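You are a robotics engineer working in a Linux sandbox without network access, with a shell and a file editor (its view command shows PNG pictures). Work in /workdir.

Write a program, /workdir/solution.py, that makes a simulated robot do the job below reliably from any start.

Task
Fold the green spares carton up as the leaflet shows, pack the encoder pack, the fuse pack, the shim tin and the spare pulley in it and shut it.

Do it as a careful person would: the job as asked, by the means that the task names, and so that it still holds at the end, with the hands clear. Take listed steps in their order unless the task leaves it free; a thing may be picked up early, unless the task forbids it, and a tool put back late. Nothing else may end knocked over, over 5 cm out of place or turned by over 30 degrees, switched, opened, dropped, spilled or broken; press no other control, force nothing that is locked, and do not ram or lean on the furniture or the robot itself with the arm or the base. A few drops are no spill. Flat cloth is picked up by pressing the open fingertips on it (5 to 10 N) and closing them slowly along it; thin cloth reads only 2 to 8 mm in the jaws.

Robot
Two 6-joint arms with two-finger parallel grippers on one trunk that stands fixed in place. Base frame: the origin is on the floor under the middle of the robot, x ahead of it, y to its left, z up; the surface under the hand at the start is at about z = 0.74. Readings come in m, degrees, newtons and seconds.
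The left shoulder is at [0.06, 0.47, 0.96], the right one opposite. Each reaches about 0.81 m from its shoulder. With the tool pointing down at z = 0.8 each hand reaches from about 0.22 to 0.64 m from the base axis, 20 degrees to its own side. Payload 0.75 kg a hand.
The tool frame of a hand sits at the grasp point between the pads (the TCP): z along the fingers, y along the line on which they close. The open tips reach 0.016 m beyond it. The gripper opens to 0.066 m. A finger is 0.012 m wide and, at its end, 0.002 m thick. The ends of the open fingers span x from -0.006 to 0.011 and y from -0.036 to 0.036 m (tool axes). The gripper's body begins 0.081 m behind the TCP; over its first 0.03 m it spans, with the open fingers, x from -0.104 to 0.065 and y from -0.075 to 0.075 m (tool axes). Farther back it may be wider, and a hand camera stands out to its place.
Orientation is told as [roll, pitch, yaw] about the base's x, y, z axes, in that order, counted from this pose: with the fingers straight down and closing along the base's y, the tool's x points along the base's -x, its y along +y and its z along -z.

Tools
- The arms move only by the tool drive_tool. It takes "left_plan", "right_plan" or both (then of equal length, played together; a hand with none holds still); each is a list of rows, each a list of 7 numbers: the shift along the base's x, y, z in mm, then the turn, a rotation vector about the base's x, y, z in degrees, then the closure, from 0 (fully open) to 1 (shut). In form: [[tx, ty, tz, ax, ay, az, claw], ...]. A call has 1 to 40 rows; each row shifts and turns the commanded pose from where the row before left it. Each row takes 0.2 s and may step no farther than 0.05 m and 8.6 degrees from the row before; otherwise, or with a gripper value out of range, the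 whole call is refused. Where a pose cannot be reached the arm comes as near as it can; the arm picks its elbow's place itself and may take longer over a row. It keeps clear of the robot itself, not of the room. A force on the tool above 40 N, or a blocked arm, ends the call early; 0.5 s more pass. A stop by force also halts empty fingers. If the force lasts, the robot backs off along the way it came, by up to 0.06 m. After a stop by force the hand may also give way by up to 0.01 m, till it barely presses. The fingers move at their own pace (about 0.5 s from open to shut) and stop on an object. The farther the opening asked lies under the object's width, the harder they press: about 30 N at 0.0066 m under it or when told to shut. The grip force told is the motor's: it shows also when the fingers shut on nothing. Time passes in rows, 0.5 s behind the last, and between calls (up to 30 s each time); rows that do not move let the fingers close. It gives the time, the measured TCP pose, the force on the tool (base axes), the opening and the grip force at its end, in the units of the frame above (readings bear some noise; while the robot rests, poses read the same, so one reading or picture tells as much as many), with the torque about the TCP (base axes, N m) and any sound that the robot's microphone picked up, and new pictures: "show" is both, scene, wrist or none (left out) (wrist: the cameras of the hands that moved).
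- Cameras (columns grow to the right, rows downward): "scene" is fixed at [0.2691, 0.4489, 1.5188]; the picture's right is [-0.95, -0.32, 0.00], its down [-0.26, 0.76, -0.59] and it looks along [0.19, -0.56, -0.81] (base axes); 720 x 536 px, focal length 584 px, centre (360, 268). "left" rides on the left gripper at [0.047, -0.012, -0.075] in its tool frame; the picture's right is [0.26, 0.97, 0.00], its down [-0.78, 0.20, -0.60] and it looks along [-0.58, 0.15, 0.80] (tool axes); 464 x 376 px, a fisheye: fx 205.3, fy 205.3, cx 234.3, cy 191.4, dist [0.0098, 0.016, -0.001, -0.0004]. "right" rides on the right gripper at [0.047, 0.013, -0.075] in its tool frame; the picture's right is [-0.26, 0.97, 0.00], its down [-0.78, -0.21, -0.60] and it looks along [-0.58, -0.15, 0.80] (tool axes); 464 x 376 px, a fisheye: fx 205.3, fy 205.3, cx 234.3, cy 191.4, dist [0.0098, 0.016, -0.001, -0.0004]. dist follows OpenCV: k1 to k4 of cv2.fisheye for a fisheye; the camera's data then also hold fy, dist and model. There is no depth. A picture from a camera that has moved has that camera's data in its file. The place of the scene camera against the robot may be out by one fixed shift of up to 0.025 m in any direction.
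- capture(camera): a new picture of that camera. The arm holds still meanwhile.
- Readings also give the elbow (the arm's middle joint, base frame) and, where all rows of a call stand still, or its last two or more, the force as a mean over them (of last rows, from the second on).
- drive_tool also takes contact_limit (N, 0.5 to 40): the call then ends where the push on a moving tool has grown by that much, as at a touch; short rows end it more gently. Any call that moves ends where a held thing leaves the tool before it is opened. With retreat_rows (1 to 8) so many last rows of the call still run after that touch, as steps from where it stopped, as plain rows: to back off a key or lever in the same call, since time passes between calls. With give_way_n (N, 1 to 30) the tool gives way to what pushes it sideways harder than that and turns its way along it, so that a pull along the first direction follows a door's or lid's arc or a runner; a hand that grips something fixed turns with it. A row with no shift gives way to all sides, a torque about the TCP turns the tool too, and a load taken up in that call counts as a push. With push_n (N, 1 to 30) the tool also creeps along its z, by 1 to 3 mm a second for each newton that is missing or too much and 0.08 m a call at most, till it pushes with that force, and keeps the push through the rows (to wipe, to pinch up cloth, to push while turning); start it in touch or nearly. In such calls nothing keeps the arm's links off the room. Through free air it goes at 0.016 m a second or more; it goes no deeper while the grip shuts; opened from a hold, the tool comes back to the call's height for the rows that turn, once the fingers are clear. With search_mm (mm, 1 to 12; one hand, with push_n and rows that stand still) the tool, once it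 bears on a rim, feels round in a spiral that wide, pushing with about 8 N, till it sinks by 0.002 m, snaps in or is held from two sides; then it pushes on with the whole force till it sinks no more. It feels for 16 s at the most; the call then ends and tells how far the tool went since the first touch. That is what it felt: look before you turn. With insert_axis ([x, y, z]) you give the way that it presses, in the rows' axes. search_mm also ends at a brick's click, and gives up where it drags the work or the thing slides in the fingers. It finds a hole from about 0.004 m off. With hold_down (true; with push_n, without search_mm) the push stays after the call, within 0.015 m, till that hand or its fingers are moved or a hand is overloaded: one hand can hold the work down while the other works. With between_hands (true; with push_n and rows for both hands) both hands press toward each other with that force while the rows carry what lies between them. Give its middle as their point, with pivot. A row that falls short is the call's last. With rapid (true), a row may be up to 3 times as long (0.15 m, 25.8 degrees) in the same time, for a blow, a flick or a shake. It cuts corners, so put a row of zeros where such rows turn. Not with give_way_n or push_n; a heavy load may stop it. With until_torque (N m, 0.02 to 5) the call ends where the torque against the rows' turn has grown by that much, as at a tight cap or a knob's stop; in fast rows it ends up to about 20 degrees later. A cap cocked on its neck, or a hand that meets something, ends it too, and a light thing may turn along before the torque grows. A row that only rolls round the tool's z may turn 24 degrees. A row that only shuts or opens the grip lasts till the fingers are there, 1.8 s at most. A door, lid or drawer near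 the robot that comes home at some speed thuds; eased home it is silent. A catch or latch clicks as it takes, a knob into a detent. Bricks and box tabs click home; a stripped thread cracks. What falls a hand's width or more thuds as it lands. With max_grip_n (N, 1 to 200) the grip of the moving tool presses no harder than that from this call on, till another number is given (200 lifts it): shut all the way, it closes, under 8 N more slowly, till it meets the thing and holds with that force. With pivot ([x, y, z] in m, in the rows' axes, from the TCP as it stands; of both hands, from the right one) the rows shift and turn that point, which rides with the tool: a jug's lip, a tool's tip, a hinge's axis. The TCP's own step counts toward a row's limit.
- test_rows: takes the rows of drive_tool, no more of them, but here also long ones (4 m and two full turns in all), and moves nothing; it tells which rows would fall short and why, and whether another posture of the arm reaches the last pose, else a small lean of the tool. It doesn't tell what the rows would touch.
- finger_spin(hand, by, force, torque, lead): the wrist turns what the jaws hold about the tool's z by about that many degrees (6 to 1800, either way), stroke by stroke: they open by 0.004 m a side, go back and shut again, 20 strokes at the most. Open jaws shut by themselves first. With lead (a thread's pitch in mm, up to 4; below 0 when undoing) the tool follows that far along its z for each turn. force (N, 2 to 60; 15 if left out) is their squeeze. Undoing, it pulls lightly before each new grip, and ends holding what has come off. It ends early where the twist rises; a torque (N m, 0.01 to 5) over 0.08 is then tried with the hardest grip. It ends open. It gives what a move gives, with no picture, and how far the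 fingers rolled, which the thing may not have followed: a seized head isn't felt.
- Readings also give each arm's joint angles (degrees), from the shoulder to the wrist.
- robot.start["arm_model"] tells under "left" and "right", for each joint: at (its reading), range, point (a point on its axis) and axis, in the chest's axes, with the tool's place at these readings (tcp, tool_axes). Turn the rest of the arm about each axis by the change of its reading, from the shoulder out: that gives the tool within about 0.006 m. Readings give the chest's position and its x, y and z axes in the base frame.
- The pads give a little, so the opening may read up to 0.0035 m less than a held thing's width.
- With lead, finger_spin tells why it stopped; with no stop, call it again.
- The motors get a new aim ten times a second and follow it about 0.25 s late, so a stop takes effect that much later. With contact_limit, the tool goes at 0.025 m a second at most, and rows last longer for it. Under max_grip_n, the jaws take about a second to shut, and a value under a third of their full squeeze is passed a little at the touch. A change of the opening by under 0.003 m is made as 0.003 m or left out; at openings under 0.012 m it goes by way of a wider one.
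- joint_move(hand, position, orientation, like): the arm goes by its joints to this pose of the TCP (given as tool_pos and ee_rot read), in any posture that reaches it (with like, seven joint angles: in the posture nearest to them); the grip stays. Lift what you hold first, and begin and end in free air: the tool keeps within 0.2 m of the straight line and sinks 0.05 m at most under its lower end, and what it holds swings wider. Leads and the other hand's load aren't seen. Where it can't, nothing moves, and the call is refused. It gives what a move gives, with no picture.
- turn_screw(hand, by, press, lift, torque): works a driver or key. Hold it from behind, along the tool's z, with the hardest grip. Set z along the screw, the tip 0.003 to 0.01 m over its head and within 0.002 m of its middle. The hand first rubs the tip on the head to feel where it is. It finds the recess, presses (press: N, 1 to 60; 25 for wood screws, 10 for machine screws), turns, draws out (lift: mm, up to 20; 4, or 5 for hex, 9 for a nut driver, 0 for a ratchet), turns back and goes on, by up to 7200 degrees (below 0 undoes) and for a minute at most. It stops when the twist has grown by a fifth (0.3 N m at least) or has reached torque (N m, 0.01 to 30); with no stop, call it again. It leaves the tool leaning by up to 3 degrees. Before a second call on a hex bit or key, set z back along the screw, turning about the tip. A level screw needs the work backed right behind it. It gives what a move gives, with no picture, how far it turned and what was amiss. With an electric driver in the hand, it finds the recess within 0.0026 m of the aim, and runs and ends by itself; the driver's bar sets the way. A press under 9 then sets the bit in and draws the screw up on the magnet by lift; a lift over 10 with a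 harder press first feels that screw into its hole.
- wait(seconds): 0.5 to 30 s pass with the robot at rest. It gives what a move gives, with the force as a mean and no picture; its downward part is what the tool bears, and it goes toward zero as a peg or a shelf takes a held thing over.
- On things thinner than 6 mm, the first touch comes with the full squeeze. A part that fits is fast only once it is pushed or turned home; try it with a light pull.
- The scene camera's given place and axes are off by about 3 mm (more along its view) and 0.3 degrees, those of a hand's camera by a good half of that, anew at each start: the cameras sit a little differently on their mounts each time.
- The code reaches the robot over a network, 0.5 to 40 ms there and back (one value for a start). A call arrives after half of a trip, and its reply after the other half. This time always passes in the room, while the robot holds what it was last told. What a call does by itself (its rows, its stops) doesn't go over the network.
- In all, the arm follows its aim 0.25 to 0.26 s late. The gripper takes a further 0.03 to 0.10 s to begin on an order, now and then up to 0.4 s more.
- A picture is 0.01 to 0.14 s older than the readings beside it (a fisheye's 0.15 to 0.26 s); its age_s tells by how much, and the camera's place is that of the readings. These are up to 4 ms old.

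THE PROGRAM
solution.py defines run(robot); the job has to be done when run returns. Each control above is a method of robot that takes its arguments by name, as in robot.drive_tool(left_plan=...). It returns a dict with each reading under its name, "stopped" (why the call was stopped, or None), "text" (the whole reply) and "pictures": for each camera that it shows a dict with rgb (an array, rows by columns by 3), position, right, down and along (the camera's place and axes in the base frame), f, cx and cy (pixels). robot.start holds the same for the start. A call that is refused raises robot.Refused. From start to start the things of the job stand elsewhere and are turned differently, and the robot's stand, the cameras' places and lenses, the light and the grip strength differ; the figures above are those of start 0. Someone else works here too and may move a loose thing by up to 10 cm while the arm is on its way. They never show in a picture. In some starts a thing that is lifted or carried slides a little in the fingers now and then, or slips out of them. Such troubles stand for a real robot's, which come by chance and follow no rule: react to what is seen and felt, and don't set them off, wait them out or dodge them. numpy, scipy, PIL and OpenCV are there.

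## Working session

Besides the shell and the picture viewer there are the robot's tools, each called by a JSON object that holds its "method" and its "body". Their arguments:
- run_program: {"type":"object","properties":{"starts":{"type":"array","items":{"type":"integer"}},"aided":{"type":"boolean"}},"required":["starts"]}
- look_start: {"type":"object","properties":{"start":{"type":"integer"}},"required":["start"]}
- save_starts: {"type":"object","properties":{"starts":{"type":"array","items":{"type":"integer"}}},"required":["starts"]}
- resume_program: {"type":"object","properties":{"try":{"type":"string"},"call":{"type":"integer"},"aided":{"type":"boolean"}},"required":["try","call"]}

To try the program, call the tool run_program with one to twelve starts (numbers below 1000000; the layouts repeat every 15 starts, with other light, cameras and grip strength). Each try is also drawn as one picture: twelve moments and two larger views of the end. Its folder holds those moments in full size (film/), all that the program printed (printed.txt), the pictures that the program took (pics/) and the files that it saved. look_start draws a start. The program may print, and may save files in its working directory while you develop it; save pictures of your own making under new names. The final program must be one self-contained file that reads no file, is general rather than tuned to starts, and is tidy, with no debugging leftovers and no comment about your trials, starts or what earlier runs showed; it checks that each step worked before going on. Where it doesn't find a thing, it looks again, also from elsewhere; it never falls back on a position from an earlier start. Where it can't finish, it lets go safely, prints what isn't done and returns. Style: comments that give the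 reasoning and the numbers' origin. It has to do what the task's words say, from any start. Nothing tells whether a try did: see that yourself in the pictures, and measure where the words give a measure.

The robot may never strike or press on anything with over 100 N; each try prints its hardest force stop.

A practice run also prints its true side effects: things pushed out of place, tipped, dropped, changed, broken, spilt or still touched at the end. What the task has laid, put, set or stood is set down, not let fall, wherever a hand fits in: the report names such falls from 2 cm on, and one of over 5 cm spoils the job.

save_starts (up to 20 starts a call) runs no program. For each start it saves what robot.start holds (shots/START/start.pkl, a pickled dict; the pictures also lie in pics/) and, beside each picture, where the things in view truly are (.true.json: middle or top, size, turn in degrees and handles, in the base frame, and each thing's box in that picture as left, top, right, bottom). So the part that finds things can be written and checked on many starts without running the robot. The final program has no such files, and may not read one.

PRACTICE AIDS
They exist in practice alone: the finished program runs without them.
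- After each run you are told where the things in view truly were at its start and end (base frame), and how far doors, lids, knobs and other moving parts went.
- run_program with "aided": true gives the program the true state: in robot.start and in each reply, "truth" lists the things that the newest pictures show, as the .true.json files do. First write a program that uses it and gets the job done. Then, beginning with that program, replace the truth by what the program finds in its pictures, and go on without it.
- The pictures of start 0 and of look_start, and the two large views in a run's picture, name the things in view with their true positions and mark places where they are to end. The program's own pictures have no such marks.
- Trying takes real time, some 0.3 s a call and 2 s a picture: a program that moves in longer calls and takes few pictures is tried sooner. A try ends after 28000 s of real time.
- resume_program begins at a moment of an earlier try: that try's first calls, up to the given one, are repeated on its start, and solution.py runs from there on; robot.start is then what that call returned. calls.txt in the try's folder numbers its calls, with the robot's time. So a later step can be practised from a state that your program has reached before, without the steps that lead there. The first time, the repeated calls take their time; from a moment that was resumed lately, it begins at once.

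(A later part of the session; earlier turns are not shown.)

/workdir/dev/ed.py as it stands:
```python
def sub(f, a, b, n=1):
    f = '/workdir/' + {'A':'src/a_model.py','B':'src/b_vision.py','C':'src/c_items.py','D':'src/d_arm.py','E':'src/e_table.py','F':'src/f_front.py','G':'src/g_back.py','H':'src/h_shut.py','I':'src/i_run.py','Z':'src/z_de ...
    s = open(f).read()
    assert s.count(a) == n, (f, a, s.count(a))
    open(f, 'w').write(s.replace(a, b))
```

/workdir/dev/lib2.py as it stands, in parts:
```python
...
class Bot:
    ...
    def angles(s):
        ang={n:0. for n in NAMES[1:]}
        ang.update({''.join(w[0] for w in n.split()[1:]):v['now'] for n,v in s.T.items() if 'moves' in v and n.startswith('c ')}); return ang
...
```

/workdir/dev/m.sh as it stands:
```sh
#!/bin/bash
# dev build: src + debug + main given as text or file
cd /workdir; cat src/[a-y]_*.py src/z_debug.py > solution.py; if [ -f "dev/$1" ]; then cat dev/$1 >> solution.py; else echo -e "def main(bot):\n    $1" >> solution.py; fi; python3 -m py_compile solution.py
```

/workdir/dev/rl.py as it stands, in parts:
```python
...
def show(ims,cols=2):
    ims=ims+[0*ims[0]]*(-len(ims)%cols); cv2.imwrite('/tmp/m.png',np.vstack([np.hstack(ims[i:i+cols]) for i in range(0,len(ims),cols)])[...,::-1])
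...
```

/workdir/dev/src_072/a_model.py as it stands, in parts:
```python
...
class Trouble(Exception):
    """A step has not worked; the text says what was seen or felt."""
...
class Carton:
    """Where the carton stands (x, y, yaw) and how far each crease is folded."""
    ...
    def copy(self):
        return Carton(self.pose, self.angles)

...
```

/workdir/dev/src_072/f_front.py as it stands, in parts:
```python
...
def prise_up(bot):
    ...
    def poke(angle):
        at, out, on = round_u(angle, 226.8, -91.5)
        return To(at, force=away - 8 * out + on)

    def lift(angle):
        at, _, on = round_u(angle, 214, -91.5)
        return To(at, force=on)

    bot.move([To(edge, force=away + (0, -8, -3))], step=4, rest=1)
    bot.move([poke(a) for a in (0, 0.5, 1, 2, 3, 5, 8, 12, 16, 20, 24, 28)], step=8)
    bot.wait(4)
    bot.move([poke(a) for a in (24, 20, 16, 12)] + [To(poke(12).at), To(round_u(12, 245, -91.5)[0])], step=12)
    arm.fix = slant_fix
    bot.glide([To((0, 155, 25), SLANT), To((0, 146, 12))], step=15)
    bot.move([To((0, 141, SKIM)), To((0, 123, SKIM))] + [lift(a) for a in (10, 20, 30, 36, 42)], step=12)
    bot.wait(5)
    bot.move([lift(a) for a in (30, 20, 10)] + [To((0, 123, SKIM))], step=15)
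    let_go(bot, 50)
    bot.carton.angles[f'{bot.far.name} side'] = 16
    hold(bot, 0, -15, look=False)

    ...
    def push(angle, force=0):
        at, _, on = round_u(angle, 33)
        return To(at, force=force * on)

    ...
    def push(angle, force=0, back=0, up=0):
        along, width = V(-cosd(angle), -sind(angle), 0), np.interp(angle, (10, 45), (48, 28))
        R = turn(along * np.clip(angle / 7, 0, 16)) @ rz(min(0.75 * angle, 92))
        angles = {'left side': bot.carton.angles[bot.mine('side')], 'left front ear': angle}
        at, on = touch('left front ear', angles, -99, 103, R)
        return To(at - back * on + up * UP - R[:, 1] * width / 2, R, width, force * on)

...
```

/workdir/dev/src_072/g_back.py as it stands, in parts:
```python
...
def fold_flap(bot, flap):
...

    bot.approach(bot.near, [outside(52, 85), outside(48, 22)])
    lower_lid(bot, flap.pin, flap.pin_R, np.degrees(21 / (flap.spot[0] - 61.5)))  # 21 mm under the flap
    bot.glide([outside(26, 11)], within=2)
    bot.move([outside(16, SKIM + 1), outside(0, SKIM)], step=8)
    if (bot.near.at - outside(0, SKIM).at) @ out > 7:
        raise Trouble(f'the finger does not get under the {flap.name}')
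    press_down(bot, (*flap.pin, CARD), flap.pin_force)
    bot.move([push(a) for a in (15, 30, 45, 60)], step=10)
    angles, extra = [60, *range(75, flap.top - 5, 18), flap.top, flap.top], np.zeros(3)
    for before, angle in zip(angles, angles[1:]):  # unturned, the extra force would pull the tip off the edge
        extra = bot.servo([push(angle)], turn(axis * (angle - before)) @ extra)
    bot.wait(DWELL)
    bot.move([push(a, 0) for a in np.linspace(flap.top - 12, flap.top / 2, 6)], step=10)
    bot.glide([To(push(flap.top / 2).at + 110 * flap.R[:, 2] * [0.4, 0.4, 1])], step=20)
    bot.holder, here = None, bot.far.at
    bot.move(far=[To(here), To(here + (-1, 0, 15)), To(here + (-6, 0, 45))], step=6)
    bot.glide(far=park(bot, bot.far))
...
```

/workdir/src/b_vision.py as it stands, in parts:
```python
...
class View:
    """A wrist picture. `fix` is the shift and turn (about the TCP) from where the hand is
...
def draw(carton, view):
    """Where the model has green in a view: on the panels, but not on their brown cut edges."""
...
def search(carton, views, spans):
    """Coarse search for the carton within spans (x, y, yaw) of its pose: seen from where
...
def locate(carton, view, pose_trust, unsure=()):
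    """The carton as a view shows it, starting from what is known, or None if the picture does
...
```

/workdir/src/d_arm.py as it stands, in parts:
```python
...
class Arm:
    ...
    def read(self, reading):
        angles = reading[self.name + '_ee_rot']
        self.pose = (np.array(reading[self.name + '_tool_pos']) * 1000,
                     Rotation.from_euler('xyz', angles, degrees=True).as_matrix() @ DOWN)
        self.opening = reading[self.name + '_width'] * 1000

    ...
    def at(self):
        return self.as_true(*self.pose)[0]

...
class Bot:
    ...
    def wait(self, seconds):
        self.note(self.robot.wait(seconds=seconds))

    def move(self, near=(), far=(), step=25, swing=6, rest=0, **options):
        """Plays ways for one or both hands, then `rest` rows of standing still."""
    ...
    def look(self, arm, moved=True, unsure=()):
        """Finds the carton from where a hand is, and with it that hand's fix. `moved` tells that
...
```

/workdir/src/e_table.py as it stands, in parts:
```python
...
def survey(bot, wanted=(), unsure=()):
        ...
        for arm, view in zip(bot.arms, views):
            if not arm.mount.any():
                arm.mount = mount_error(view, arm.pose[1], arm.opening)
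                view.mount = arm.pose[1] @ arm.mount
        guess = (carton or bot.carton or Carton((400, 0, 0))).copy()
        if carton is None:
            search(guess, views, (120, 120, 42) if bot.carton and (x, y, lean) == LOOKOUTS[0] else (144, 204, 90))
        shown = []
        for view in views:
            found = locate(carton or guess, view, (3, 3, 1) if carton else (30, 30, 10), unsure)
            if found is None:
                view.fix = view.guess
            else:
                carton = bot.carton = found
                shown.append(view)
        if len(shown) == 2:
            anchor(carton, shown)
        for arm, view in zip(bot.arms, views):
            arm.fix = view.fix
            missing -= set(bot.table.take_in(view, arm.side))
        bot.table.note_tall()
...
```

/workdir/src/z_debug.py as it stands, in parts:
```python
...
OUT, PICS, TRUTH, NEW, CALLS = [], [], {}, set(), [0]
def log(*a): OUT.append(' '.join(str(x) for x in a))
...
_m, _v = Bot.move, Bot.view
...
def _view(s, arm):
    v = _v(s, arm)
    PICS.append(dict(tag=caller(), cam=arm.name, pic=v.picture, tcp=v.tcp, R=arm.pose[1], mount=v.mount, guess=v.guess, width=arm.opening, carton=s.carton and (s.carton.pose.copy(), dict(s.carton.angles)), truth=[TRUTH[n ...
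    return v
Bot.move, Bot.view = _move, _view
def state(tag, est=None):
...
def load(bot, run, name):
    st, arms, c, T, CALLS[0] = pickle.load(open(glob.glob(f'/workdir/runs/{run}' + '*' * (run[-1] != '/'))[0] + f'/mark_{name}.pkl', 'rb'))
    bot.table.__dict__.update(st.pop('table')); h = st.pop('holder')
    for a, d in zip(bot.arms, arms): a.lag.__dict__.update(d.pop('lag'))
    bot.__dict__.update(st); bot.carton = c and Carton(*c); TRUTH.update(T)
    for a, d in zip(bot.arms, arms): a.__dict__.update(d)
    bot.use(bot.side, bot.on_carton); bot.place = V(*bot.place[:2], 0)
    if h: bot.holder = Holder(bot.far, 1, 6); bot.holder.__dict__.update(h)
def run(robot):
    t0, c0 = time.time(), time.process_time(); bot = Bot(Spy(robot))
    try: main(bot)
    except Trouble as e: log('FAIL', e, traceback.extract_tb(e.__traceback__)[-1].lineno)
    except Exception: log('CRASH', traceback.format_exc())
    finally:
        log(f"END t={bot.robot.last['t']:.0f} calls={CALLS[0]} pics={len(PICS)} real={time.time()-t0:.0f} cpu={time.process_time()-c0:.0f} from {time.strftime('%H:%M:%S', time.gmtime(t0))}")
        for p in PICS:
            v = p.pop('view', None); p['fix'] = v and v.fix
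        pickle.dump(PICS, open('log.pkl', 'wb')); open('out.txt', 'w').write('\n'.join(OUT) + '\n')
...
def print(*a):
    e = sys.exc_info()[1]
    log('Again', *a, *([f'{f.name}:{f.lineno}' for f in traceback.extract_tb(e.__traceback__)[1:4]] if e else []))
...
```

```bash
cd /workdir; dmesg 2>/dev/null | tail -8 | cut -c1-200; for s in 16 18 19 20 21 23 27 28; do echo $s $(ls -t runs/074_start$s/mark_* | head -1) $(stat -c %y $(ls -t runs/074_start$s/mark_* | head -1) | cut -c12-19) $(wc -c < runs/074_start$s/printed.txt); done; ls -l --time-style=full-iso runs/074_start7/calls.txt; grep -n "Again" -B14 runs/074_start11/out.txt | cut -c1-200 | head -60
```

```text
16 runs/074_start16/mark_pshi.pkl 21:19:53 0
18 runs/074_start18/mark_penc.pkl 21:20:11 0
19 runs/074_start19/mark_penc.pkl 21:19:58 0
20 runs/074_start20/mark_bear2.pkl 21:07:33 0
21 runs/074_start21/mark_bear2.pkl 20:57:39 0
23 runs/074_start23/mark_wing1.pkl 21:07:47 0
27 runs/074_start27/mark_penc.pkl 21:19:54 0
28 runs/074_start28/mark_wing1.pkl 21:07:21 0
-rw-r--r-- 1 agent agent 5929 1970-01-01 00:00:00.000000000 +0000 runs/074_start7/calls.txt
57-[104] hold:1314 L(-1,-17,34) e(-0.7,-1.6,-1.4) f(0,0,0) F(2,1,4) w66/0 
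58-[105] press_down:1289 L(-0,-16,11) e(-0.2,-0.8,-1.4) f(0,0,0) F(-5,-6,4) w66/0 
59-[106] press_down:1290 L(1,-14,6) e(1.0,0.6,3.4) f(0,0,-6) F(-6,-9,15) w66/0 
60-[108] press_down:1294 L(1,-14,6) e(-0.1,-0.1,0.1) f(0,0,-14) F(5,5,9) w66/0 
61-[110] fold_side:1464 R(-6,72,35) e(-5.7,-7.7,2.6) f(0,-4,-1) F(-5,5,3) w66/0 
62-   >> #11 fold_side:1466 r m0.66* fix(-2.9,-4.0,5.0,0.8,3.6,1.0) true (395,4,-2) est (3.2,-10.6,-0.9)  ls=0~13 rs=0~79
63-[111] fold_side:1467 R(-7,67,28) e(-7.0,-6.0,-0.2) f(0,-3,-2) F(-5,5,4) w66/0 L(-3,-20,6) e(-0.3,-0.3,0.1) f(0,2,-14) F(4,4,10) w66/0 
64-[112] fold_side:1467 R(-3,66,23) e(-3.1,-1.8,-0.8) f(0,-1,-3) F(-6,7,3) w66/0 L(-3,-20,6) e(-0.3,-0.4,0.1) f(0,1,-14) F(3,2,10) w66/0 
65-[113] fold_side:1467 R(-2,66,17) e(-2.1,1.3,-3.1) f(0,-1,-4) F(-5,6,4) w66/0 L(-3,-20,6) e(-0.4,-0.4,0.1) f(0,1,-14) F(4,3,9) w66/0 
66-[113] fold_side:1467 R(-3,63,14) e(-2.8,0.8,-3.0) f(0,-1,-4) F(-5,6,4) w66/0 L(-3,-20,6) e(-0.4,-0.4,0.1) f(0,1,-14) F(6,4,10) w66/0 
67-[114] fold_side:1467 R(-2,63,15) e(-1.4,0.4,-2.0) f(1,-1,-3) F(-0,-1,-5) w66/0 L(-3,-20,6) e(-0.4,-0.4,0.1) f(0,1,-14) F(6,4,10) w66/0 
68-[128] fold_side:1469 R(-1,119,28) e(-0.5,-0.8,-1.7) f(0,0,0) F(6,-6,-5) w66/0 
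69-[129] fold_side:1470 R(0,141,70) e(0.2,1.1,-0.1) f(0,0,0) F(6,-4,-6) w66/0 
70-   >> #12 fold_side:1473 r m0.82 fix(-1.8,-6.5,3.3,1.5,3.6,1.0) true (394,4,-2) est (4.4,-8.8,-1.6)  ls=0~11 rs=0~5 rfe=0~5
71:Again Trying to fold the right side up: the right side has not stayed up fold_side:1475
--
239-[451] roll_inner_wall:1608 R(-85,58,84) e(4.7,2.1,2.8) f(4,1,-1) F(-6,6,2) w55/0 L(67,-16,6) e(-0.1,0.1,-0.0) f(-2,-1,-15) F(5,4,15) w66/0 
240-[452] roll_inner_wall:1608 R(-71,58,78) e(2.8,1.9,0.5) f(4,-1,-6) F(-6,8,6) w55/0 L(67,-16,6) e(0.0,-0.0,-0.0) f(-2,0,-15) F(1,-1,16) w66/0 
241-[453] roll_inner_wall:1608 R(-61,58,68) e(2.7,1.7,-2.4) f(3,-2,-8) F(-6,10,5) w56/0 L(67,-16,6) e(-0.0,-0.1,-0.1) f(-1,1,-15) F(-0,-2,15) w66/0 
242-[454] roll_inner_wall:1608 R(-56,57,57) e(-0.4,1.2,-1.9) f(0,-1,-7) F(-3,9,7) w56/0 L(67,-16,6) e(0.0,-0.0,-0.1) f(0,1,-15) F(-1,-1,16) w66/0 
243-[455] roll_inner_wall:1608 R(-57,57,45) e(-3.7,1.6,-2.6) f(-1,-1,-8) F(-4,10,9) w56/0 L(67,-16,6) e(0.1,-0.0,-0.1) f(1,1,-15) F(5,3,16) w66/0 
244-[456] roll_inner_wall:1608 R(-57,55,34) e(-3.0,-0.9,-3.9) f(-1,-2,-9) F(2,-2,7) w56/0 L(67,-16,6) e(0.0,-0.1,-0.0) f(1,1,-15) F(0,-1,15) w66/0 
245-[457] roll_inner_wall:1608 R(-60,55,28) e(-4.3,-0.5,-3.2) f(-3,-0,-6) F(1,2,7) w56/1 L(67,-16,6) e(-0.1,-0.3,-0.1) f(2,1,-15) F(-4,1,15) w66/0 
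246-[459] roll_inner_wall:1610 R(-49,59,27) e(7.1,2.9,0.4) f(2,0,-2) F(-0,0,4) w47/0 L(67,-16,6) e(-0.1,-0.0,-0.0) f(-0,1,-15) F(2,1,15) w66/0 
247-[460] roll_inner_wall:1610 R(-42,59,27) e(6.0,3.1,3.1) f(2,0,-2) F(-4,9,5) w38/0 L(67,-16,6) e(-0.1,-0.1,-0.0) f(-0,1,-15) F(-3,-2,16) w66/0 
248-[461] roll_inner_wall:1610 R(-43,57,21) e(1.6,0.8,2.1) f(2,0,-5) F(-4,5,8) w36/3 L(67,-16,6) e(0.0,-0.1,-0.1) f(-0,1,-15) F(-0,0,16) w66/0 
249-[463] roll_inner_wall:1610 R(-42,59,9) e(1.9,2.9,-4.6) f(2,0,-6) F(-5,8,4) w39/5 L(67,-16,6) e(-0.0,-0.1,-0.1) f(0,1,-15) F(-5,-4,16) w66/0 
250-[464] roll_inner_wall:1610 R(-42,58,9) e(2.5,2.1,0.1) f(2,0,-0) F(-5,9,4) w39/4 L(67,-16,6) e(0.1,-0.3,-0.1) f(0,1,-15) F(-5,-4,16) w66/0 
251-[466] roll_inner_wall:1610 R(-42,57,8) e(2.9,1.4,2.2) f(2,0,0) F(-4,4,7) w38/9 L(67,-16,6) e(0.2,-0.3,-0.1) f(0,1,-15) F(-4,-3,16) w66/0 
252-[468] pinch:918 R(-44,57,8) e(12.5,0.5,3.4) f(0,0,1) F(9,-10,-4) w36/17 
253:Again Trying to roll the inner wall in and lock it: the double wall is not in the fingers lock_front:1645 pinch:922
--
405-[873] fold_flap:1793 R(161,100,21) e(-0.6,-1.6,0.6) f(0,-6,4) F(1,6,-6) w66/1 
406-[874] fold_flap:1796 R(161,96,24) e(-0.8,-0.3,0.3) f(0,-7,2) F(-3,9,0) w66/1 L(138,-16,5) e(-0.4,-1.1,0.0) f(0,3,-14) F(4,-1,12) w50/0 
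407-[875] fold_flap:1796 R(161,88,27) e(-0.5,0.1,1.6) f(1,-7,-1) F(-4,10,5) w66/1 L(138,-16,5) e(-0.4,-1.1,0.1) f(1,5,-14) F(-6,-8,14) w50/0 
408-[876] fold_flap:1796 R(162,86,19) e(0.5,5.2,-5.6) f(3,-8,-6) F(-7,12,6) w66/0 L(138,-16,5) e(-0.4,-1.0,0.1) f(0,6,-14) F(1,-5,14) w50/0 
409-[877] fold_flap:1796 R(164,85,13) e(1.9,11.6,-9.1) f(2,-6,-7) F(-7,13,6) w66/1 L(138,-16,5) e(-0.4,-1.0,0.1) f(1,6,-14) F(-8,-11,14) w50/0 
410-[878] fold_flap:1796 R(165,83,6) e(3.6,14.6,-10.5) f(4,-7,-8) F(-8,15,8) w66/1 L(138,-16,5) e(-0.3,-0.8,0.1) f(1,7,-14) F(3,-4,13) w50/0 
411-[879] fold_flap:1796 R(168,80,6) e(6.6,15.4,-5.7) f(5,-9,-9) F(-14,22,17) w66/1 L(140,-17,5) e(1.1,-1.7,0.1) f(1,7,-14) F(9,-1,13) w50/0 
412-[880] fold_flap:1796 R(171,79,6) e(7.9,14.4,-5.5) f(9,-11,-12) F(-13,19,14) w66/1 L(140,-17,5) e(1.4,-2.4,0.1) f(-0,7,-14) F(-6,-10,14) w50/0 
413-[892] fold_flap:1798 R(160,96,18) e(-1.8,1.5,-6.3) f(0,0,0) F(7,-6,-8) w66/1 
414-[894] fold_flap:1799 R(150,124,101) e(-1.6,0.8,-1.3) f(0,0,0) F(7,-6,-4) w66/0 
415-[898] fold_flap:1801 L(130,-15,46) e(-0.1,-1.8,-4.0) f(0,0,0) F(13,9,-6) w50/0 
416-[902] fold_flap:1802 L(17,-220,149) e(-1.1,-0.2,-0.7) f(0,0,0) F(7,3,-2) w66/0 
417-[904] fold_wing:1811 R(133,76,91) e(-2.5,0.8,1.1) f(0,0,0) F(-8,9,-0) w66/0 
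418-   >> #61 fold_wing:1812 r m0.91 fix(1.6,-6.7,-2.7,-2.9,2.1,0.3) true (350,-9,-3) est (0.7,-0.4,0.3)  lbe=91 rbe=98 fw=89~84 bw=10 llw=100 rlw=39
419:Again Trying to fold the right wing: the right wing stands at 42 degrees only fold_wing:1812 check_fold:1387
```

```bash
cd /workdir; cat > /tmp/e.py <<'E'
exec(open('/workdir/dev/ed.py').read())
sub('Z', """    v = _v(s, arm)
""", """    v = _v(s, arm)
    for p in PICS[:-2]:
        if 'view' in p: p['fix'] = p.pop('view').fix
""")
sub('Z', "v = p.pop('view', None); p['fix'] = v and v.fix", "v = p.pop('view', None); p['fix'] = v.fix if v else p.get('fix')")
E
python3 /tmp/e.py; sed -n 30,58p runs/074_start11/out.txt | cut -c1-200; sed -n 72,100p runs/074_start11/out.txt | cut -c1-200
```

```text
[49] slide:1361 R(4,96,14) e(0.2,-0.5,-2.0) f(0,0,0) F(5,-5,-7) w66/0 L(9,-89,16) e(1.1,1.6,-2.2) f(0,0,0) F(6,5,-6) w66/0 
[50] slide:1362 R(4,97,72) e(-0.1,0.6,-2.0) f(0,0,0) F(-0,0,-5) w66/0 L(10,-90,73) e(1.2,-0.6,-2.5) f(0,0,0) F(0,0,-5) w66/0 
   >> #7 slide:1363 l m0.84 fix(-1.1,0.9,-0.8,0.5,1.0,-0.6) true (393,6,-2) est (2.1,-1.8,0.7)  
MARK out call 37 t 51.3
[55] work_from:1338 R(3,204,149) e(-1.2,-0.5,-0.6) f(0,0,0) F(8,-5,-1) w66/0 L(-5,-197,150) e(-0.8,-1.3,-0.1) f(0,0,0) F(6,3,-3) w66/0 
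[58] hold:1309 L(2,-106,36) e(2.2,-1.8,0.5) f(0,0,0) F(-4,-3,3) w66/0 
   >> #8 hold:1309 l m0.90 fix(-1.2,1.0,-0.6,0.4,1.0,-0.8) true (393,6,-2) est (2.7,-0.0,0.6)  
[59] hold:1314 L(-1,-102,36) e(0.2,0.7,0.5) f(0,0,0) F(-5,-3,2) w66/0 
[60] press_down:1289 L(-0,-103,12) e(-0.5,1.0,0.5) f(0,0,0) F(-5,-3,4) w66/0 
[62] press_down:1290 L(1,-104,5) e(0.8,0.3,1.7) f(0,0,-6) F(-6,-5,15) w66/0 
[63] press_down:1294 L(1,-104,5) e(-0.0,-0.0,-0.0) f(0,0,-14) F(-4,-1,12) w66/0 
[65] prise_up:1418 R(-0,144,19) e(-0.2,-1.7,-2.9) f(0,0,0) F(-5,4,4) w66/0 
   >> #9 prise_up:1418 r m0.84 fix(-2.2,-2.0,2.0,2.0,2.3,1.8) true (394,5,-2) est (1.0,-6.7,-1.1)  
[67] prise_up:1420 R(-0,146,24) e(-0.3,-0.3,1.8) f(0,0,0) F(-6,7,1) w66/0 
   >> #10 prise_up:1420 r m0.89 fix(-0.0,-15.6,0.6,-2.8,2.1,-0.9) true (394,5,-2) est (0.8,-5.9,-0.9)  
[68] prise_up:1422 R(1,142,9) e(0.9,-1.0,2.0) f(0,0,0) F(-6,8,2) w66/0 
[69] prise_up:1422 R(1,143,8) e(0.9,-0.3,0.9) f(0,0,0) F(2,-3,1) w66/0 
[70] prise_up:1423 R(2,141,6) e(1.9,3.0,7.0) f(0,0,-1) F(-11,15,15) w64/0 
[72] prise_up:1435 R(-5,122,6) e(-5.1,-13.6,5.9) f(1,-9,-3) F(-4,8,6) w66/0 
[76] prise_up:1436 R(-14,92,108) e(-13.9,-16.7,0.2) f(1,-8,-3) F(-3,4,-4) w66/0 
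[83] prise_up:1438 R(-0,148,53) e(-0.4,-0.3,0.2) f(0,0,0) F(7,-9,-3) w66/0 
[86] prise_up:1440 R(1,146,11) e(0.6,0.3,-0.7) f(0,0,0) F(-5,4,3) w66/0 
[90] prise_up:1441 R(-3,68,144) e(-3.0,0.2,-1.1) f(0,-1,1) F(0,-0,-5) w66/0 
[99] prise_up:1443 R(1,122,6) e(0.9,-1.3,0.3) f(0,0,0) F(-0,1,3) w66/0 
[100] let_go:1323 L(-0,-109,12) e(0.9,1.7,-1.6) f(0,0,0) F(6,4,-6) w66/0 
[102] let_go:1324 L(2,-120,47) e(2.8,0.5,-2.7) f(0,0,0) F(5,3,-5) w66/0 
[103] hold:1313 L(4,-16,38) e(4.2,-1.1,2.7) f(0,0,0) F(-4,-3,3) w66/0 
[104] hold:1314 L(-1,-17,34) e(-0.7,-1.6,-1.4) f(0,0,0) F(2,1,4) w66/0 
[105] press_down:1289 L(-0,-16,11) e(-0.2,-0.8,-1.4) f(0,0,0) F(-5,-6,4) w66/0 
[131] clear_hands:2097 R(3,145,68) e(0.1,-0.4,0.4) f(0,0,0) F(3,-2,-3) w66/0 L(-4,-19,7) e(-0.5,-0.0,0.5) f(0,0,0) F(-4,-4,-0) w66/0 
[133] clear_hands:2104 R(1,193,117) e(-3.4,-0.4,-1.6) f(0,0,0) F(7,-5,-4) w66/0 
[136] clear_hands:2104 L(-5,-51,70) e(-0.6,1.7,1.5) f(0,0,0) F(7,7,-5) w66/0 
[140] survey:1078 L(349,192,241) e(-1.3,1.9,1.2) f(0,0,0) F(5,-5,-1) w66/0 R(347,-192,238) e(-2.9,-1.8,-2.1) f(0,0,0) F(-6,-6,-2) w66/0 
[144] work_from:1338 R(10,201,148) e(-0.8,-0.8,-1.8) f(0,0,0) F(2,-1,3) w66/0 L(-0,-200,146) e(1.7,-1.9,-3.5) f(0,0,0) F(1,-0,2) w66/0 
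[148] hold:1309 L(1,-104,37) e(1.0,0.4,2.0) f(0,0,0) F(-5,-4,3) w66/0 
   >> #15 hold:1309 l m0.49*** fix(-1.1,1.3,-0.4,0.1,0.8,-0.7) true (394,4,-2) est (-3.3,-2.0,0.3)  ls=0~92 rs=0~7 rfe=0~4
[149] hold:1309 L(-1,-126,74) e(-1.5,0.1,-0.3) f(0,0,0) F(7,4,-5) w66/0 
   >> #16 hold:1309 l m0.54* fix(-2.5,0.6,-1.2,0.2,1.1,-1.1) true (394,4,-2) est (0.2,-0.2,-0.1)  ls=0~92 rs=0~7 rfe=0~4
[151] hold:1309 L(0,-104,35) e(0.3,0.4,-0.4) f(0,0,0) F(-5,-5,3) w66/0 
[152] hold:1314 L(2,-103,35) e(1.8,0.6,-0.4) f(0,0,0) F(0,-0,-3) w66/0 
[153] press_down:1289 L(2,-103,13) e(2.1,1.2,0.8) f(0,0,0) F(-5,-4,3) w66/0 
[154] press_down:1289 L(2,-102,13) e(1.7,1.5,0.9) f(0,0,0) F(0,1,0) w66/0 
[155] press_down:1290 L(-1,-105,5) e(-1.0,-0.6,1.6) f(0,0,-6) F(-5,-5,16) w66/0 
[156] press_down:1294 L(-1,-105,5) e(-0.0,-0.0,0.0) f(0,0,-14) F(4,4,12) w66/0 
[158] prise_up:1418 R(2,145,21) e(1.9,-0.7,-0.7) f(0,0,0) F(-5,5,2) w66/0 
   >> #17 prise_up:1418 r m0.76 fix(-2.0,-1.8,2.6,2.0,2.0,1.3) true (394,4,-3) est (1.0,-8.7,-0.4)  ls=-0~92 rs=0~5
[161] prise_up:1420 R(-1,145,24) e(-1.0,-1.4,1.9) f(0,0,0) F(-6,6,2) w66/0 
   >> #18 prise_up:1420 r m0.89 fix(-1.5,-17.4,2.2,-2.6,2.4,-1.0) true (394,4,-3) est (1.0,-7.9,-0.2)  ls=-0~92 rs=0~4
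[162] prise_up:1422 R(-0,143,10) e(-0.3,-0.2,2.8) f(0,0,0) F(-5,6,3) w66/0 
[163] prise_up:1422 R(0,142,8) e(0.5,-1.2,0.8) f(0,0,0) F(-6,7,2) w66/0 
[164] prise_up:1423 R(2,140,7) e(2.1,1.7,8.1) f(0,0,-1) F(-11,16,18) w64/0 
[166] prise_up:1435 R(3,133,7) e(2.5,-1.9,6.8) f(1,-9,-3) F(-5,18,12) w66/0 
[170] prise_up:1436 R(1,107,107) e(0.7,-1.6,-1.1) f(1,-8,-3) F(-0,9,-2) w66/0 
[177] prise_up:1438 R(-1,145,51) e(-0.7,-2.9,-1.6) f(0,0,0) F(7,-10,-3) w66/0 
[180] prise_up:1440 R(-1,146,11) e(-0.7,0.2,-0.8) f(0,0,0) F(-5,4,3) w66/0 
[184] prise_up:1441 R(-2,69,142) e(-1.6,1.7,-2.5) f(0,-1,1) F(-1,2,-5) w66/0 
[192] prise_up:1443 R(-3,120,6) e(-2.8,-2.5,0.5) f(0,0,0) F(0,0,3) w66/0 
[194] let_go:1323 L(-5,-115,13) e(-0.4,-0.0,-0.3) f(0,0,0) F(6,4,-7) w66/0 
```

```bash
cd /workdir; sed -n 392,405p runs/074_start11/out.txt | cut -c1-200; sed -n 420,455p runs/074_start11/out.txt | cut -c1-200
```

```text
MARK wing1 call 413 t 851.1
[854] work_from:1338 R(58,185,148) e(-1.1,0.8,-2.4) f(0,0,0) F(-1,1,1) w66/0 L(23,-213,150) e(-1.8,0.4,-0.1) f(0,0,0) F(8,4,-3) w66/0 
[856] fold_flap:1786 R(146,156,20) e(0.2,-0.4,-1.8) f(0,0,0) F(-5,5,5) w66/0 
   >> #59 fold_flap:1786 r m0.88 fix(-1.8,-1.4,1.6,2.7,3.1,0.2) true (352,-13,-4) est (3.6,-4.3,-2.1)  lbe=91 rbe=98 fw=89~84 bw=10 llw=100
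[861] lower_lid:1763 L(140,-15,53) e(2.5,0.2,3.2) f(0,0,0) F(2,1,3) w50/0 
   >> #60 lower_lid:1763 l m0.73 fix(3.1,-7.0,-2.0,1.7,0.6,-3.0) true (352,-13,-4) est (3.4,-3.9,-1.6)  lbe=91 rbe=98 fw=89~84 bw=10 llw=100
[863] lower_lid:1764 L(135,-17,16) e(-2.8,-2.1,-8.4) f(0,0,0) F(14,10,-5) w50/0 
[864] fold_flap:1788 R(153,137,9) e(-0.4,1.2,-2.2) f(0,0,0) F(-6,4,3) w66/0 
[866] fold_flap:1788 R(154,136,10) e(0.5,0.5,-0.9) f(0,0,0) F(-0,1,-4) w66/0 
[867] fold_flap:1789 R(162,114,6) e(0.1,2.9,0.2) f(0,0,0) F(-6,5,4) w66/0 
[869] press_down:1289 L(139,-15,12) e(-1.4,-0.5,0.5) f(0,0,0) F(-9,-7,3) w50/0 
[870] press_down:1290 L(139,-15,5) e(-1.5,-0.0,2.1) f(0,0,-6) F(-12,-9,14) w50/0 
[871] press_down:1294 L(139,-15,5) e(0.0,-0.1,-0.0) f(0,0,-14) F(11,9,12) w50/0 
[873] fold_flap:1793 R(161,100,21) e(-0.6,-1.6,0.6) f(0,-6,4) F(1,6,-6) w66/1 
[906] clear_hands:2097 R(138,97,89) e(-0.1,-0.1,0.2) f(0,0,0) F(-1,-1,-1) w66/0 L(33,-211,150) e(0.1,0.4,0.3) f(0,0,0) F(4,1,0) w66/0 
[908] clear_hands:2104 R(131,113,155) e(-0.2,1.5,-2.2) f(0,0,0) F(1,-1,-5) w66/0 
[911] clear_hands:2104 L(34,-246,211) e(2.2,-0.1,0.5) f(0,0,0) F(0,1,-6) w66/0 
[913] survey:1078 L(350,191,241) e(0.1,1.2,1.4) f(0,0,0) F(-5,5,-4) w66/0 R(351,-191,240) e(1.1,-0.6,-0.5) f(0,0,0) F(5,5,-0) w66/0 
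[919] work_from:1338 R(62,190,149) e(0.4,0.4,-0.8) f(0,0,0) F(2,-1,3) w66/0 L(38,-208,149) e(-0.3,1.5,-1.3) f(0,0,0) F(-1,0,3) w66/0 
[921] fold_flap:1786 R(144,156,21) e(-2.0,-0.0,-1.3) f(0,0,0) F(-7,4,3) w66/0 
   >> #64 fold_flap:1786 r m0.86 fix(-3.0,-0.8,1.2,2.6,3.7,0.7) true (350,-9,-3) est (0.7,-4.4,-1.8)  lbe=91 rbe=98 bw=10 llw=100 rlw=39
[923] fold_flap:1786 R(147,155,22) e(1.4,-1.5,0.2) f(0,0,0) F(7,-4,-7) w66/0 
   >> #65 fold_flap:1786 r m0.85 fix(-1.7,-2.3,0.1,2.3,3.6,0.6) true (350,-9,-3) est (3.1,-5.7,-2.0)  lbe=91 rbe=98 bw=10 llw=100 rlw=39
[927] lower_lid:1763 L(137,-15,49) e(-0.9,0.4,0.0) f(0,0,0) F(1,1,2) w50/0 
   >> #66 lower_lid:1763 l m0.80 fix(2.1,-8.1,-1.6,1.6,0.6,-2.9) true (350,-9,-3) est (3.0,-5.2,-1.6)  lbe=91 rbe=98 bw=10 llw=100 rlw=39
[930] lower_lid:1764 L(137,-16,22) e(-0.1,-0.9,-2.4) f(0,0,0) F(13,8,-5) w50/0 
[931] fold_flap:1788 R(152,135,11) e(-0.7,-0.5,0.0) f(0,0,0) F(-6,4,4) w66/0 
[933] fold_flap:1789 R(162,112,6) e(-0.4,1.3,0.2) f(0,0,0) F(-6,6,4) w66/0 
[934] press_down:1289 L(141,-13,14) e(1.0,1.8,1.7) f(0,0,0) F(-10,-7,4) w50/0 
[935] press_down:1289 L(140,-15,11) e(-0.1,0.1,-0.9) f(0,0,0) F(8,7,-2) w50/0 
[937] press_down:1290 L(139,-17,6) e(-1.4,-1.8,2.5) f(0,0,-6) F(-7,-6,14) w50/0 
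[938] press_down:1294 L(139,-17,6) e(-0.0,-0.2,-0.0) f(0,0,-14) F(13,9,10) w50/0 
[940] fold_flap:1793 R(159,98,19) e(-2.9,-3.4,-1.1) f(0,-6,4) F(2,3,-8) w66/0 
[941] fold_flap:1796 R(158,94,22) e(-4.0,-2.0,-2.1) f(0,-7,2) F(-1,5,-7) w66/1 L(137,-18,6) e(-1.1,-1.0,0.2) f(0,3,-14) F(2,-1,13) w50/0 
[942] fold_flap:1796 R(158,83,28) e(-3.3,-5.2,2.7) f(1,-7,-0) F(-7,9,5) w66/0 L(137,-18,6) e(-1.1,-1.0,0.2) f(1,5,-14) F(-2,-4,12) w50/0 
[943] fold_flap:1796 R(157,77,26) e(-3.9,-4.1,0.9) f(1,-6,-3) F(-5,8,7) w66/0 L(138,-18,6) e(-1.0,-0.9,0.1) f(2,5,-14) F(-7,-9,13) w50/0 
[944] fold_flap:1796 R(157,71,21) e(-4.3,-2.9,-0.8) f(2,-5,-6) F(-6,6,8) w65/0 L(138,-18,6) e(-1.0,-0.8,0.1) f(2,5,-14) F(5,0,13) w50/0 
[944] fold_flap:1796 R(158,68,14) e(-3.6,-0.5,-2.5) f(3,-3,-7) F(-5,4,8) w65/0 L(138,-18,6) e(-1.0,-0.9,0.1) f(2,5,-14) F(-6,-6,14) w50/0 
[946] fold_flap:1796 R(158,67,9) e(-3.0,1.8,-2.5) f(4,-2,-8) F(-9,7,13) w65/0 L(138,-18,6) e(-0.9,-1.0,0.0) f(3,6,-14) F(-8,-7,13) w50/0 
[946] fold_flap:1796 R(160,67,9) e(-1.0,1.9,-2.2) f(7,-4,-9) F(-11,5,10) w65/0 L(138,-18,6) e(-0.9,-0.8,0.0) f(2,7,-14) F(0,-6,14) w50/0 
[959] fold_flap:1798 R(161,95,22) e(-0.8,1.3,-2.9) f(0,0,0) F(7,-6,-7) w66/0 
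[961] fold_flap:1799 R(150,124,101) e(-1.2,0.3,-1.5) f(0,0,0) F(7,-4,-4) w66/0 
[964] fold_flap:1801 L(129,-19,47) e(-2.2,-1.8,-3.5) f(0,0,0) F(12,8,-5) w50/0 
[968] fold_flap:1802 L(26,-216,151) e(1.3,0.6,0.7) f(0,0,0) F(7,3,-3) w66/0 
[970] fold_wing:1811 R(134,76,90) e(-1.1,0.7,0.4) f(0,0,0) F(-8,9,-0) w66/0 
   >> #67 fold_wing:1812 r m0.83* fix(0.8,-5.8,-3.5,-2.5,1.9,0.6) true (349,-8,-3) est (0.4,0.8,0.4)  lbe=91 rbe=98 bw=10 llw=100 rlw=103
MARK wing2 call 476 t 972.6
[984] work_from:1338 L(36,209,151) e(-0.1,0.1,0.9) f(0,0,0) F(-0,-0,0) w66/0 R(53,-189,153) e(-1.3,1.4,2.6) f(0,0,0) F(6,6,-3) w66/0 
[993] grip_front:1685 R(-58,-9,68) e(-0.4,1.5,1.4) f(0,0,0) F(-4,-8,2) w36/0 
   >> #68 grip_front:1685 r m0.70* fix(1.0,-4.9,-1.0,-2.2,3.1,0.2) true (349,-8,-3) est (-3.5,6.4,-0.1)  lbe=91 rbe=98 bw=10 llw=100 rlw=103
```

```bash
cd /workdir; cat > /tmp/t3.py <<'E'
exec(open('/workdir/dev/rl.py').read().split("if __name__")[0])
P=pickle.load(open(glob.glob('/workdir/runs/074_start11*')[0]+'/log.pkl','rb'))
un=dict.fromkeys(['left side','right side'],(0,105)); ims=[]
vs=[View(P[i]['pic'],P[i]['tcp'],P[i]['mount'],P[i]['guess'],(4,4,3,2,2,1.5)) for i in (13,14)]
g=Carton(*P[13]['carton']); print(g.pose,{k:round(v) for k,v in g.angles.items() if v}); search(g,vs,(120,120,42)); print(g.pose); c=None
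for v in vs:
    f=locate(c or g,v,(3,3,1) if c else (30,30,10),un); c=f or c
    print(f and f.pose, f and {k:round(v) for k,v in f.angles.items() if v}, v.fix)
    im=v.picture['rgb'].copy(); im=cv2.resize((255*(im/255)**.75).astype('u1'),None,fx=1.5,fy=1.5); d=cv2.resize(draw(f or g,v)*255,None,fx=1.5,fy=1.5)>127
    im[cv2.morphologyEx(d.astype('u1'),cv2.MORPH_GRADIENT,np.ones((2,2),'u1'))>0]=(255,0,255); ims.append(im)
show(ims)
E
python3 /tmp/t3.py
```

```text
[398.4  -4.8  -3.6] {'left side': 11, 'right side': 5, 'right front ear': 5, 'right back ear': -2}
[392.4  -1.8  -1.6]
[390.5   0.6  -2.9] {'left side': 7, 'right side': -1, 'right front ear': 4, 'right back ear': -1} [-0.9  1.4 -0.   1.6  1.  -0.6]
[390.6   1.2  -2.1] {'left side': 92, 'right side': 7, 'right front ear': 4, 'right back ear': -1} [-1.8 -6.7  0.7 -4.5  1.1 -1.1]
```

View /tmp/m.png

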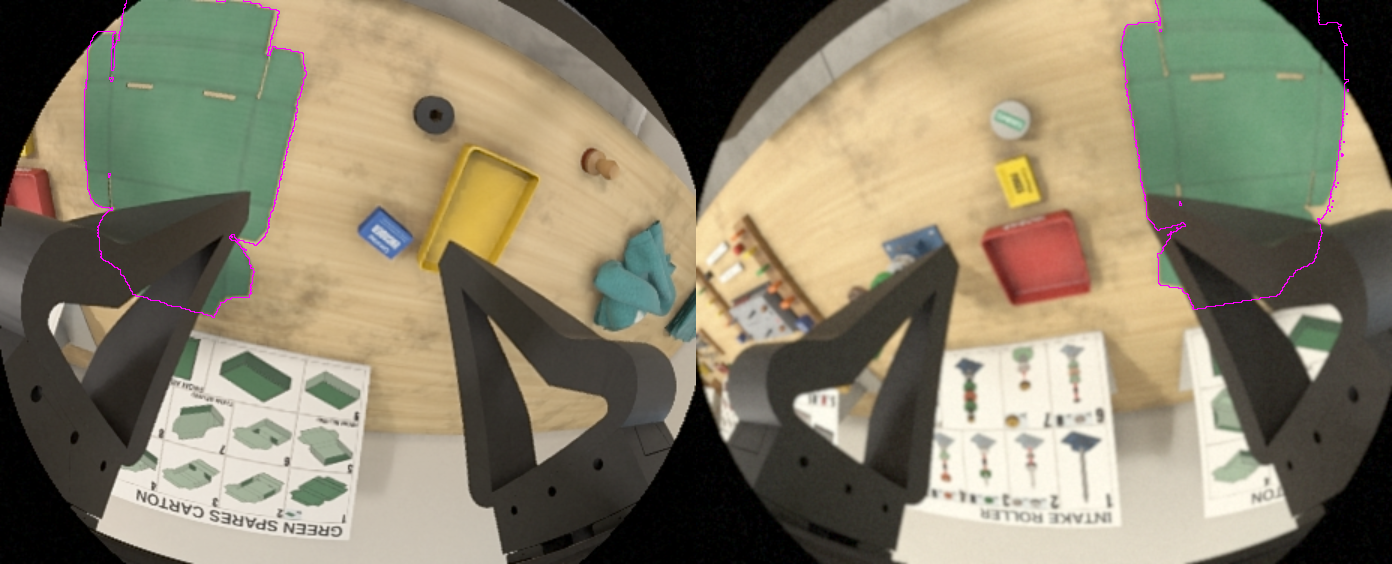

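```bash
cd /workdir; grep -h "prise_up:14[0-9][0-9] " runs/07[134]_start*/out.txt | grep -E ",(9[0-9]|1[01][0-9])\) e.* f\(-?[0-9],-[6-9]," | sed -E 's/.*e(\([^)]*\)).*/\1/' | tr '\n' ' '; cat > /tmp/e.py <<'E'
exec(open('/workdir/dev/ed.py').read())
sub('E', """        for view in views:
            found = locate(carton or guess, view, (3, 3, 1) if carton else (30, 30, 10), unsure)
""", """        for view in views:
            # From across the carton, a flap that lies looks like one that stands.
            judged = {name: unsure[name] for name in unsure if not (shown and name.startswith('left'))}
            found = locate(carton or guess, view, (3, 3, 1) if carton else (30, 30, 10), judged)
""")
sub('F', """step=8)
    bot.wait(4)
""", """step=8)
    if arm.at[1] < poke(28).at[1] - 10:
        raise Trouble('the fingertip has slipped over the edge')
    bot.wait(4)
""")
sub('G', """    bot.move([push(a) for a in (15, 30, 45, 60)], step=10)
    angles, extra""", """    bot.move([push(a) for a in (15, 30, 45, 60)], step=10, rest=1)
    # The push takes up the play in the wrist, which moves the fingertip by up to 10 mm.
    name, floating = flap.name.replace('left', bot.near.name), bot.carton.angles['back wall']
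    bot.carton.angles.update({'back wall': 0, name: 60})
    with suppress(Trouble):
        bot.look(bot.near, moved=False, unsure={name: (25, 90)})
    bot.carton.angles['back wall'] = floating
    angles, extra""")
E
python3 /tmp/e.py; dev/m.sh "job(bot, last='back')"; grep MARK runs/074_start11/out.txt | tr '\n' ' '
```

```text
(-0.8,-3.4,0.7) (-1.6,-1.3,-1.9) (1.8,-4.1,2.0) (-0.7,-3.2,0.3) (-0.3,-1.2,-1.2) (-13.9,-16.7,0.2) (0.7,-1.6,-1.1) (-0.1,-2.5,0.4) (1.0,-2.0,-0.2) MARK aside call 17 t 24.8 MARK out call 37 t 51.3 MARK side1 call 130 t 231.4 MARK side2 call 158 t 282.1 MARK ear1 call 179 t 323.6 MARK ear2 call 200 t 364.6 MARK front call 230 t 414.5 MARK locked call 317 t 614.1 MARK bear1 call 337 t 692.7 MARK bear2 call 359 t 740.2 MARK wing1 call 413 t 851.1 MARK wing2 call 476 t 972.6 MARK tuck call 510 t 1091.6 MARK back call 526 t 1129.8 MARK penc call 554 t 1184.7 MARK pfus call 572 t 1213.6 MARK pshi call 589 t 1241.7 MARK pspa call 607 t 1271.2 MARK crease call 637 t 1336.0 MARK shut call 690 t 1422.3 
```

```bash
cd /workdir; dev/m.sh "job(bot)"; rm -rf runs/0[0-5]*/pics runs/0[0-5]*/film; du -sh runs
```

```text
3.5G	runs
```

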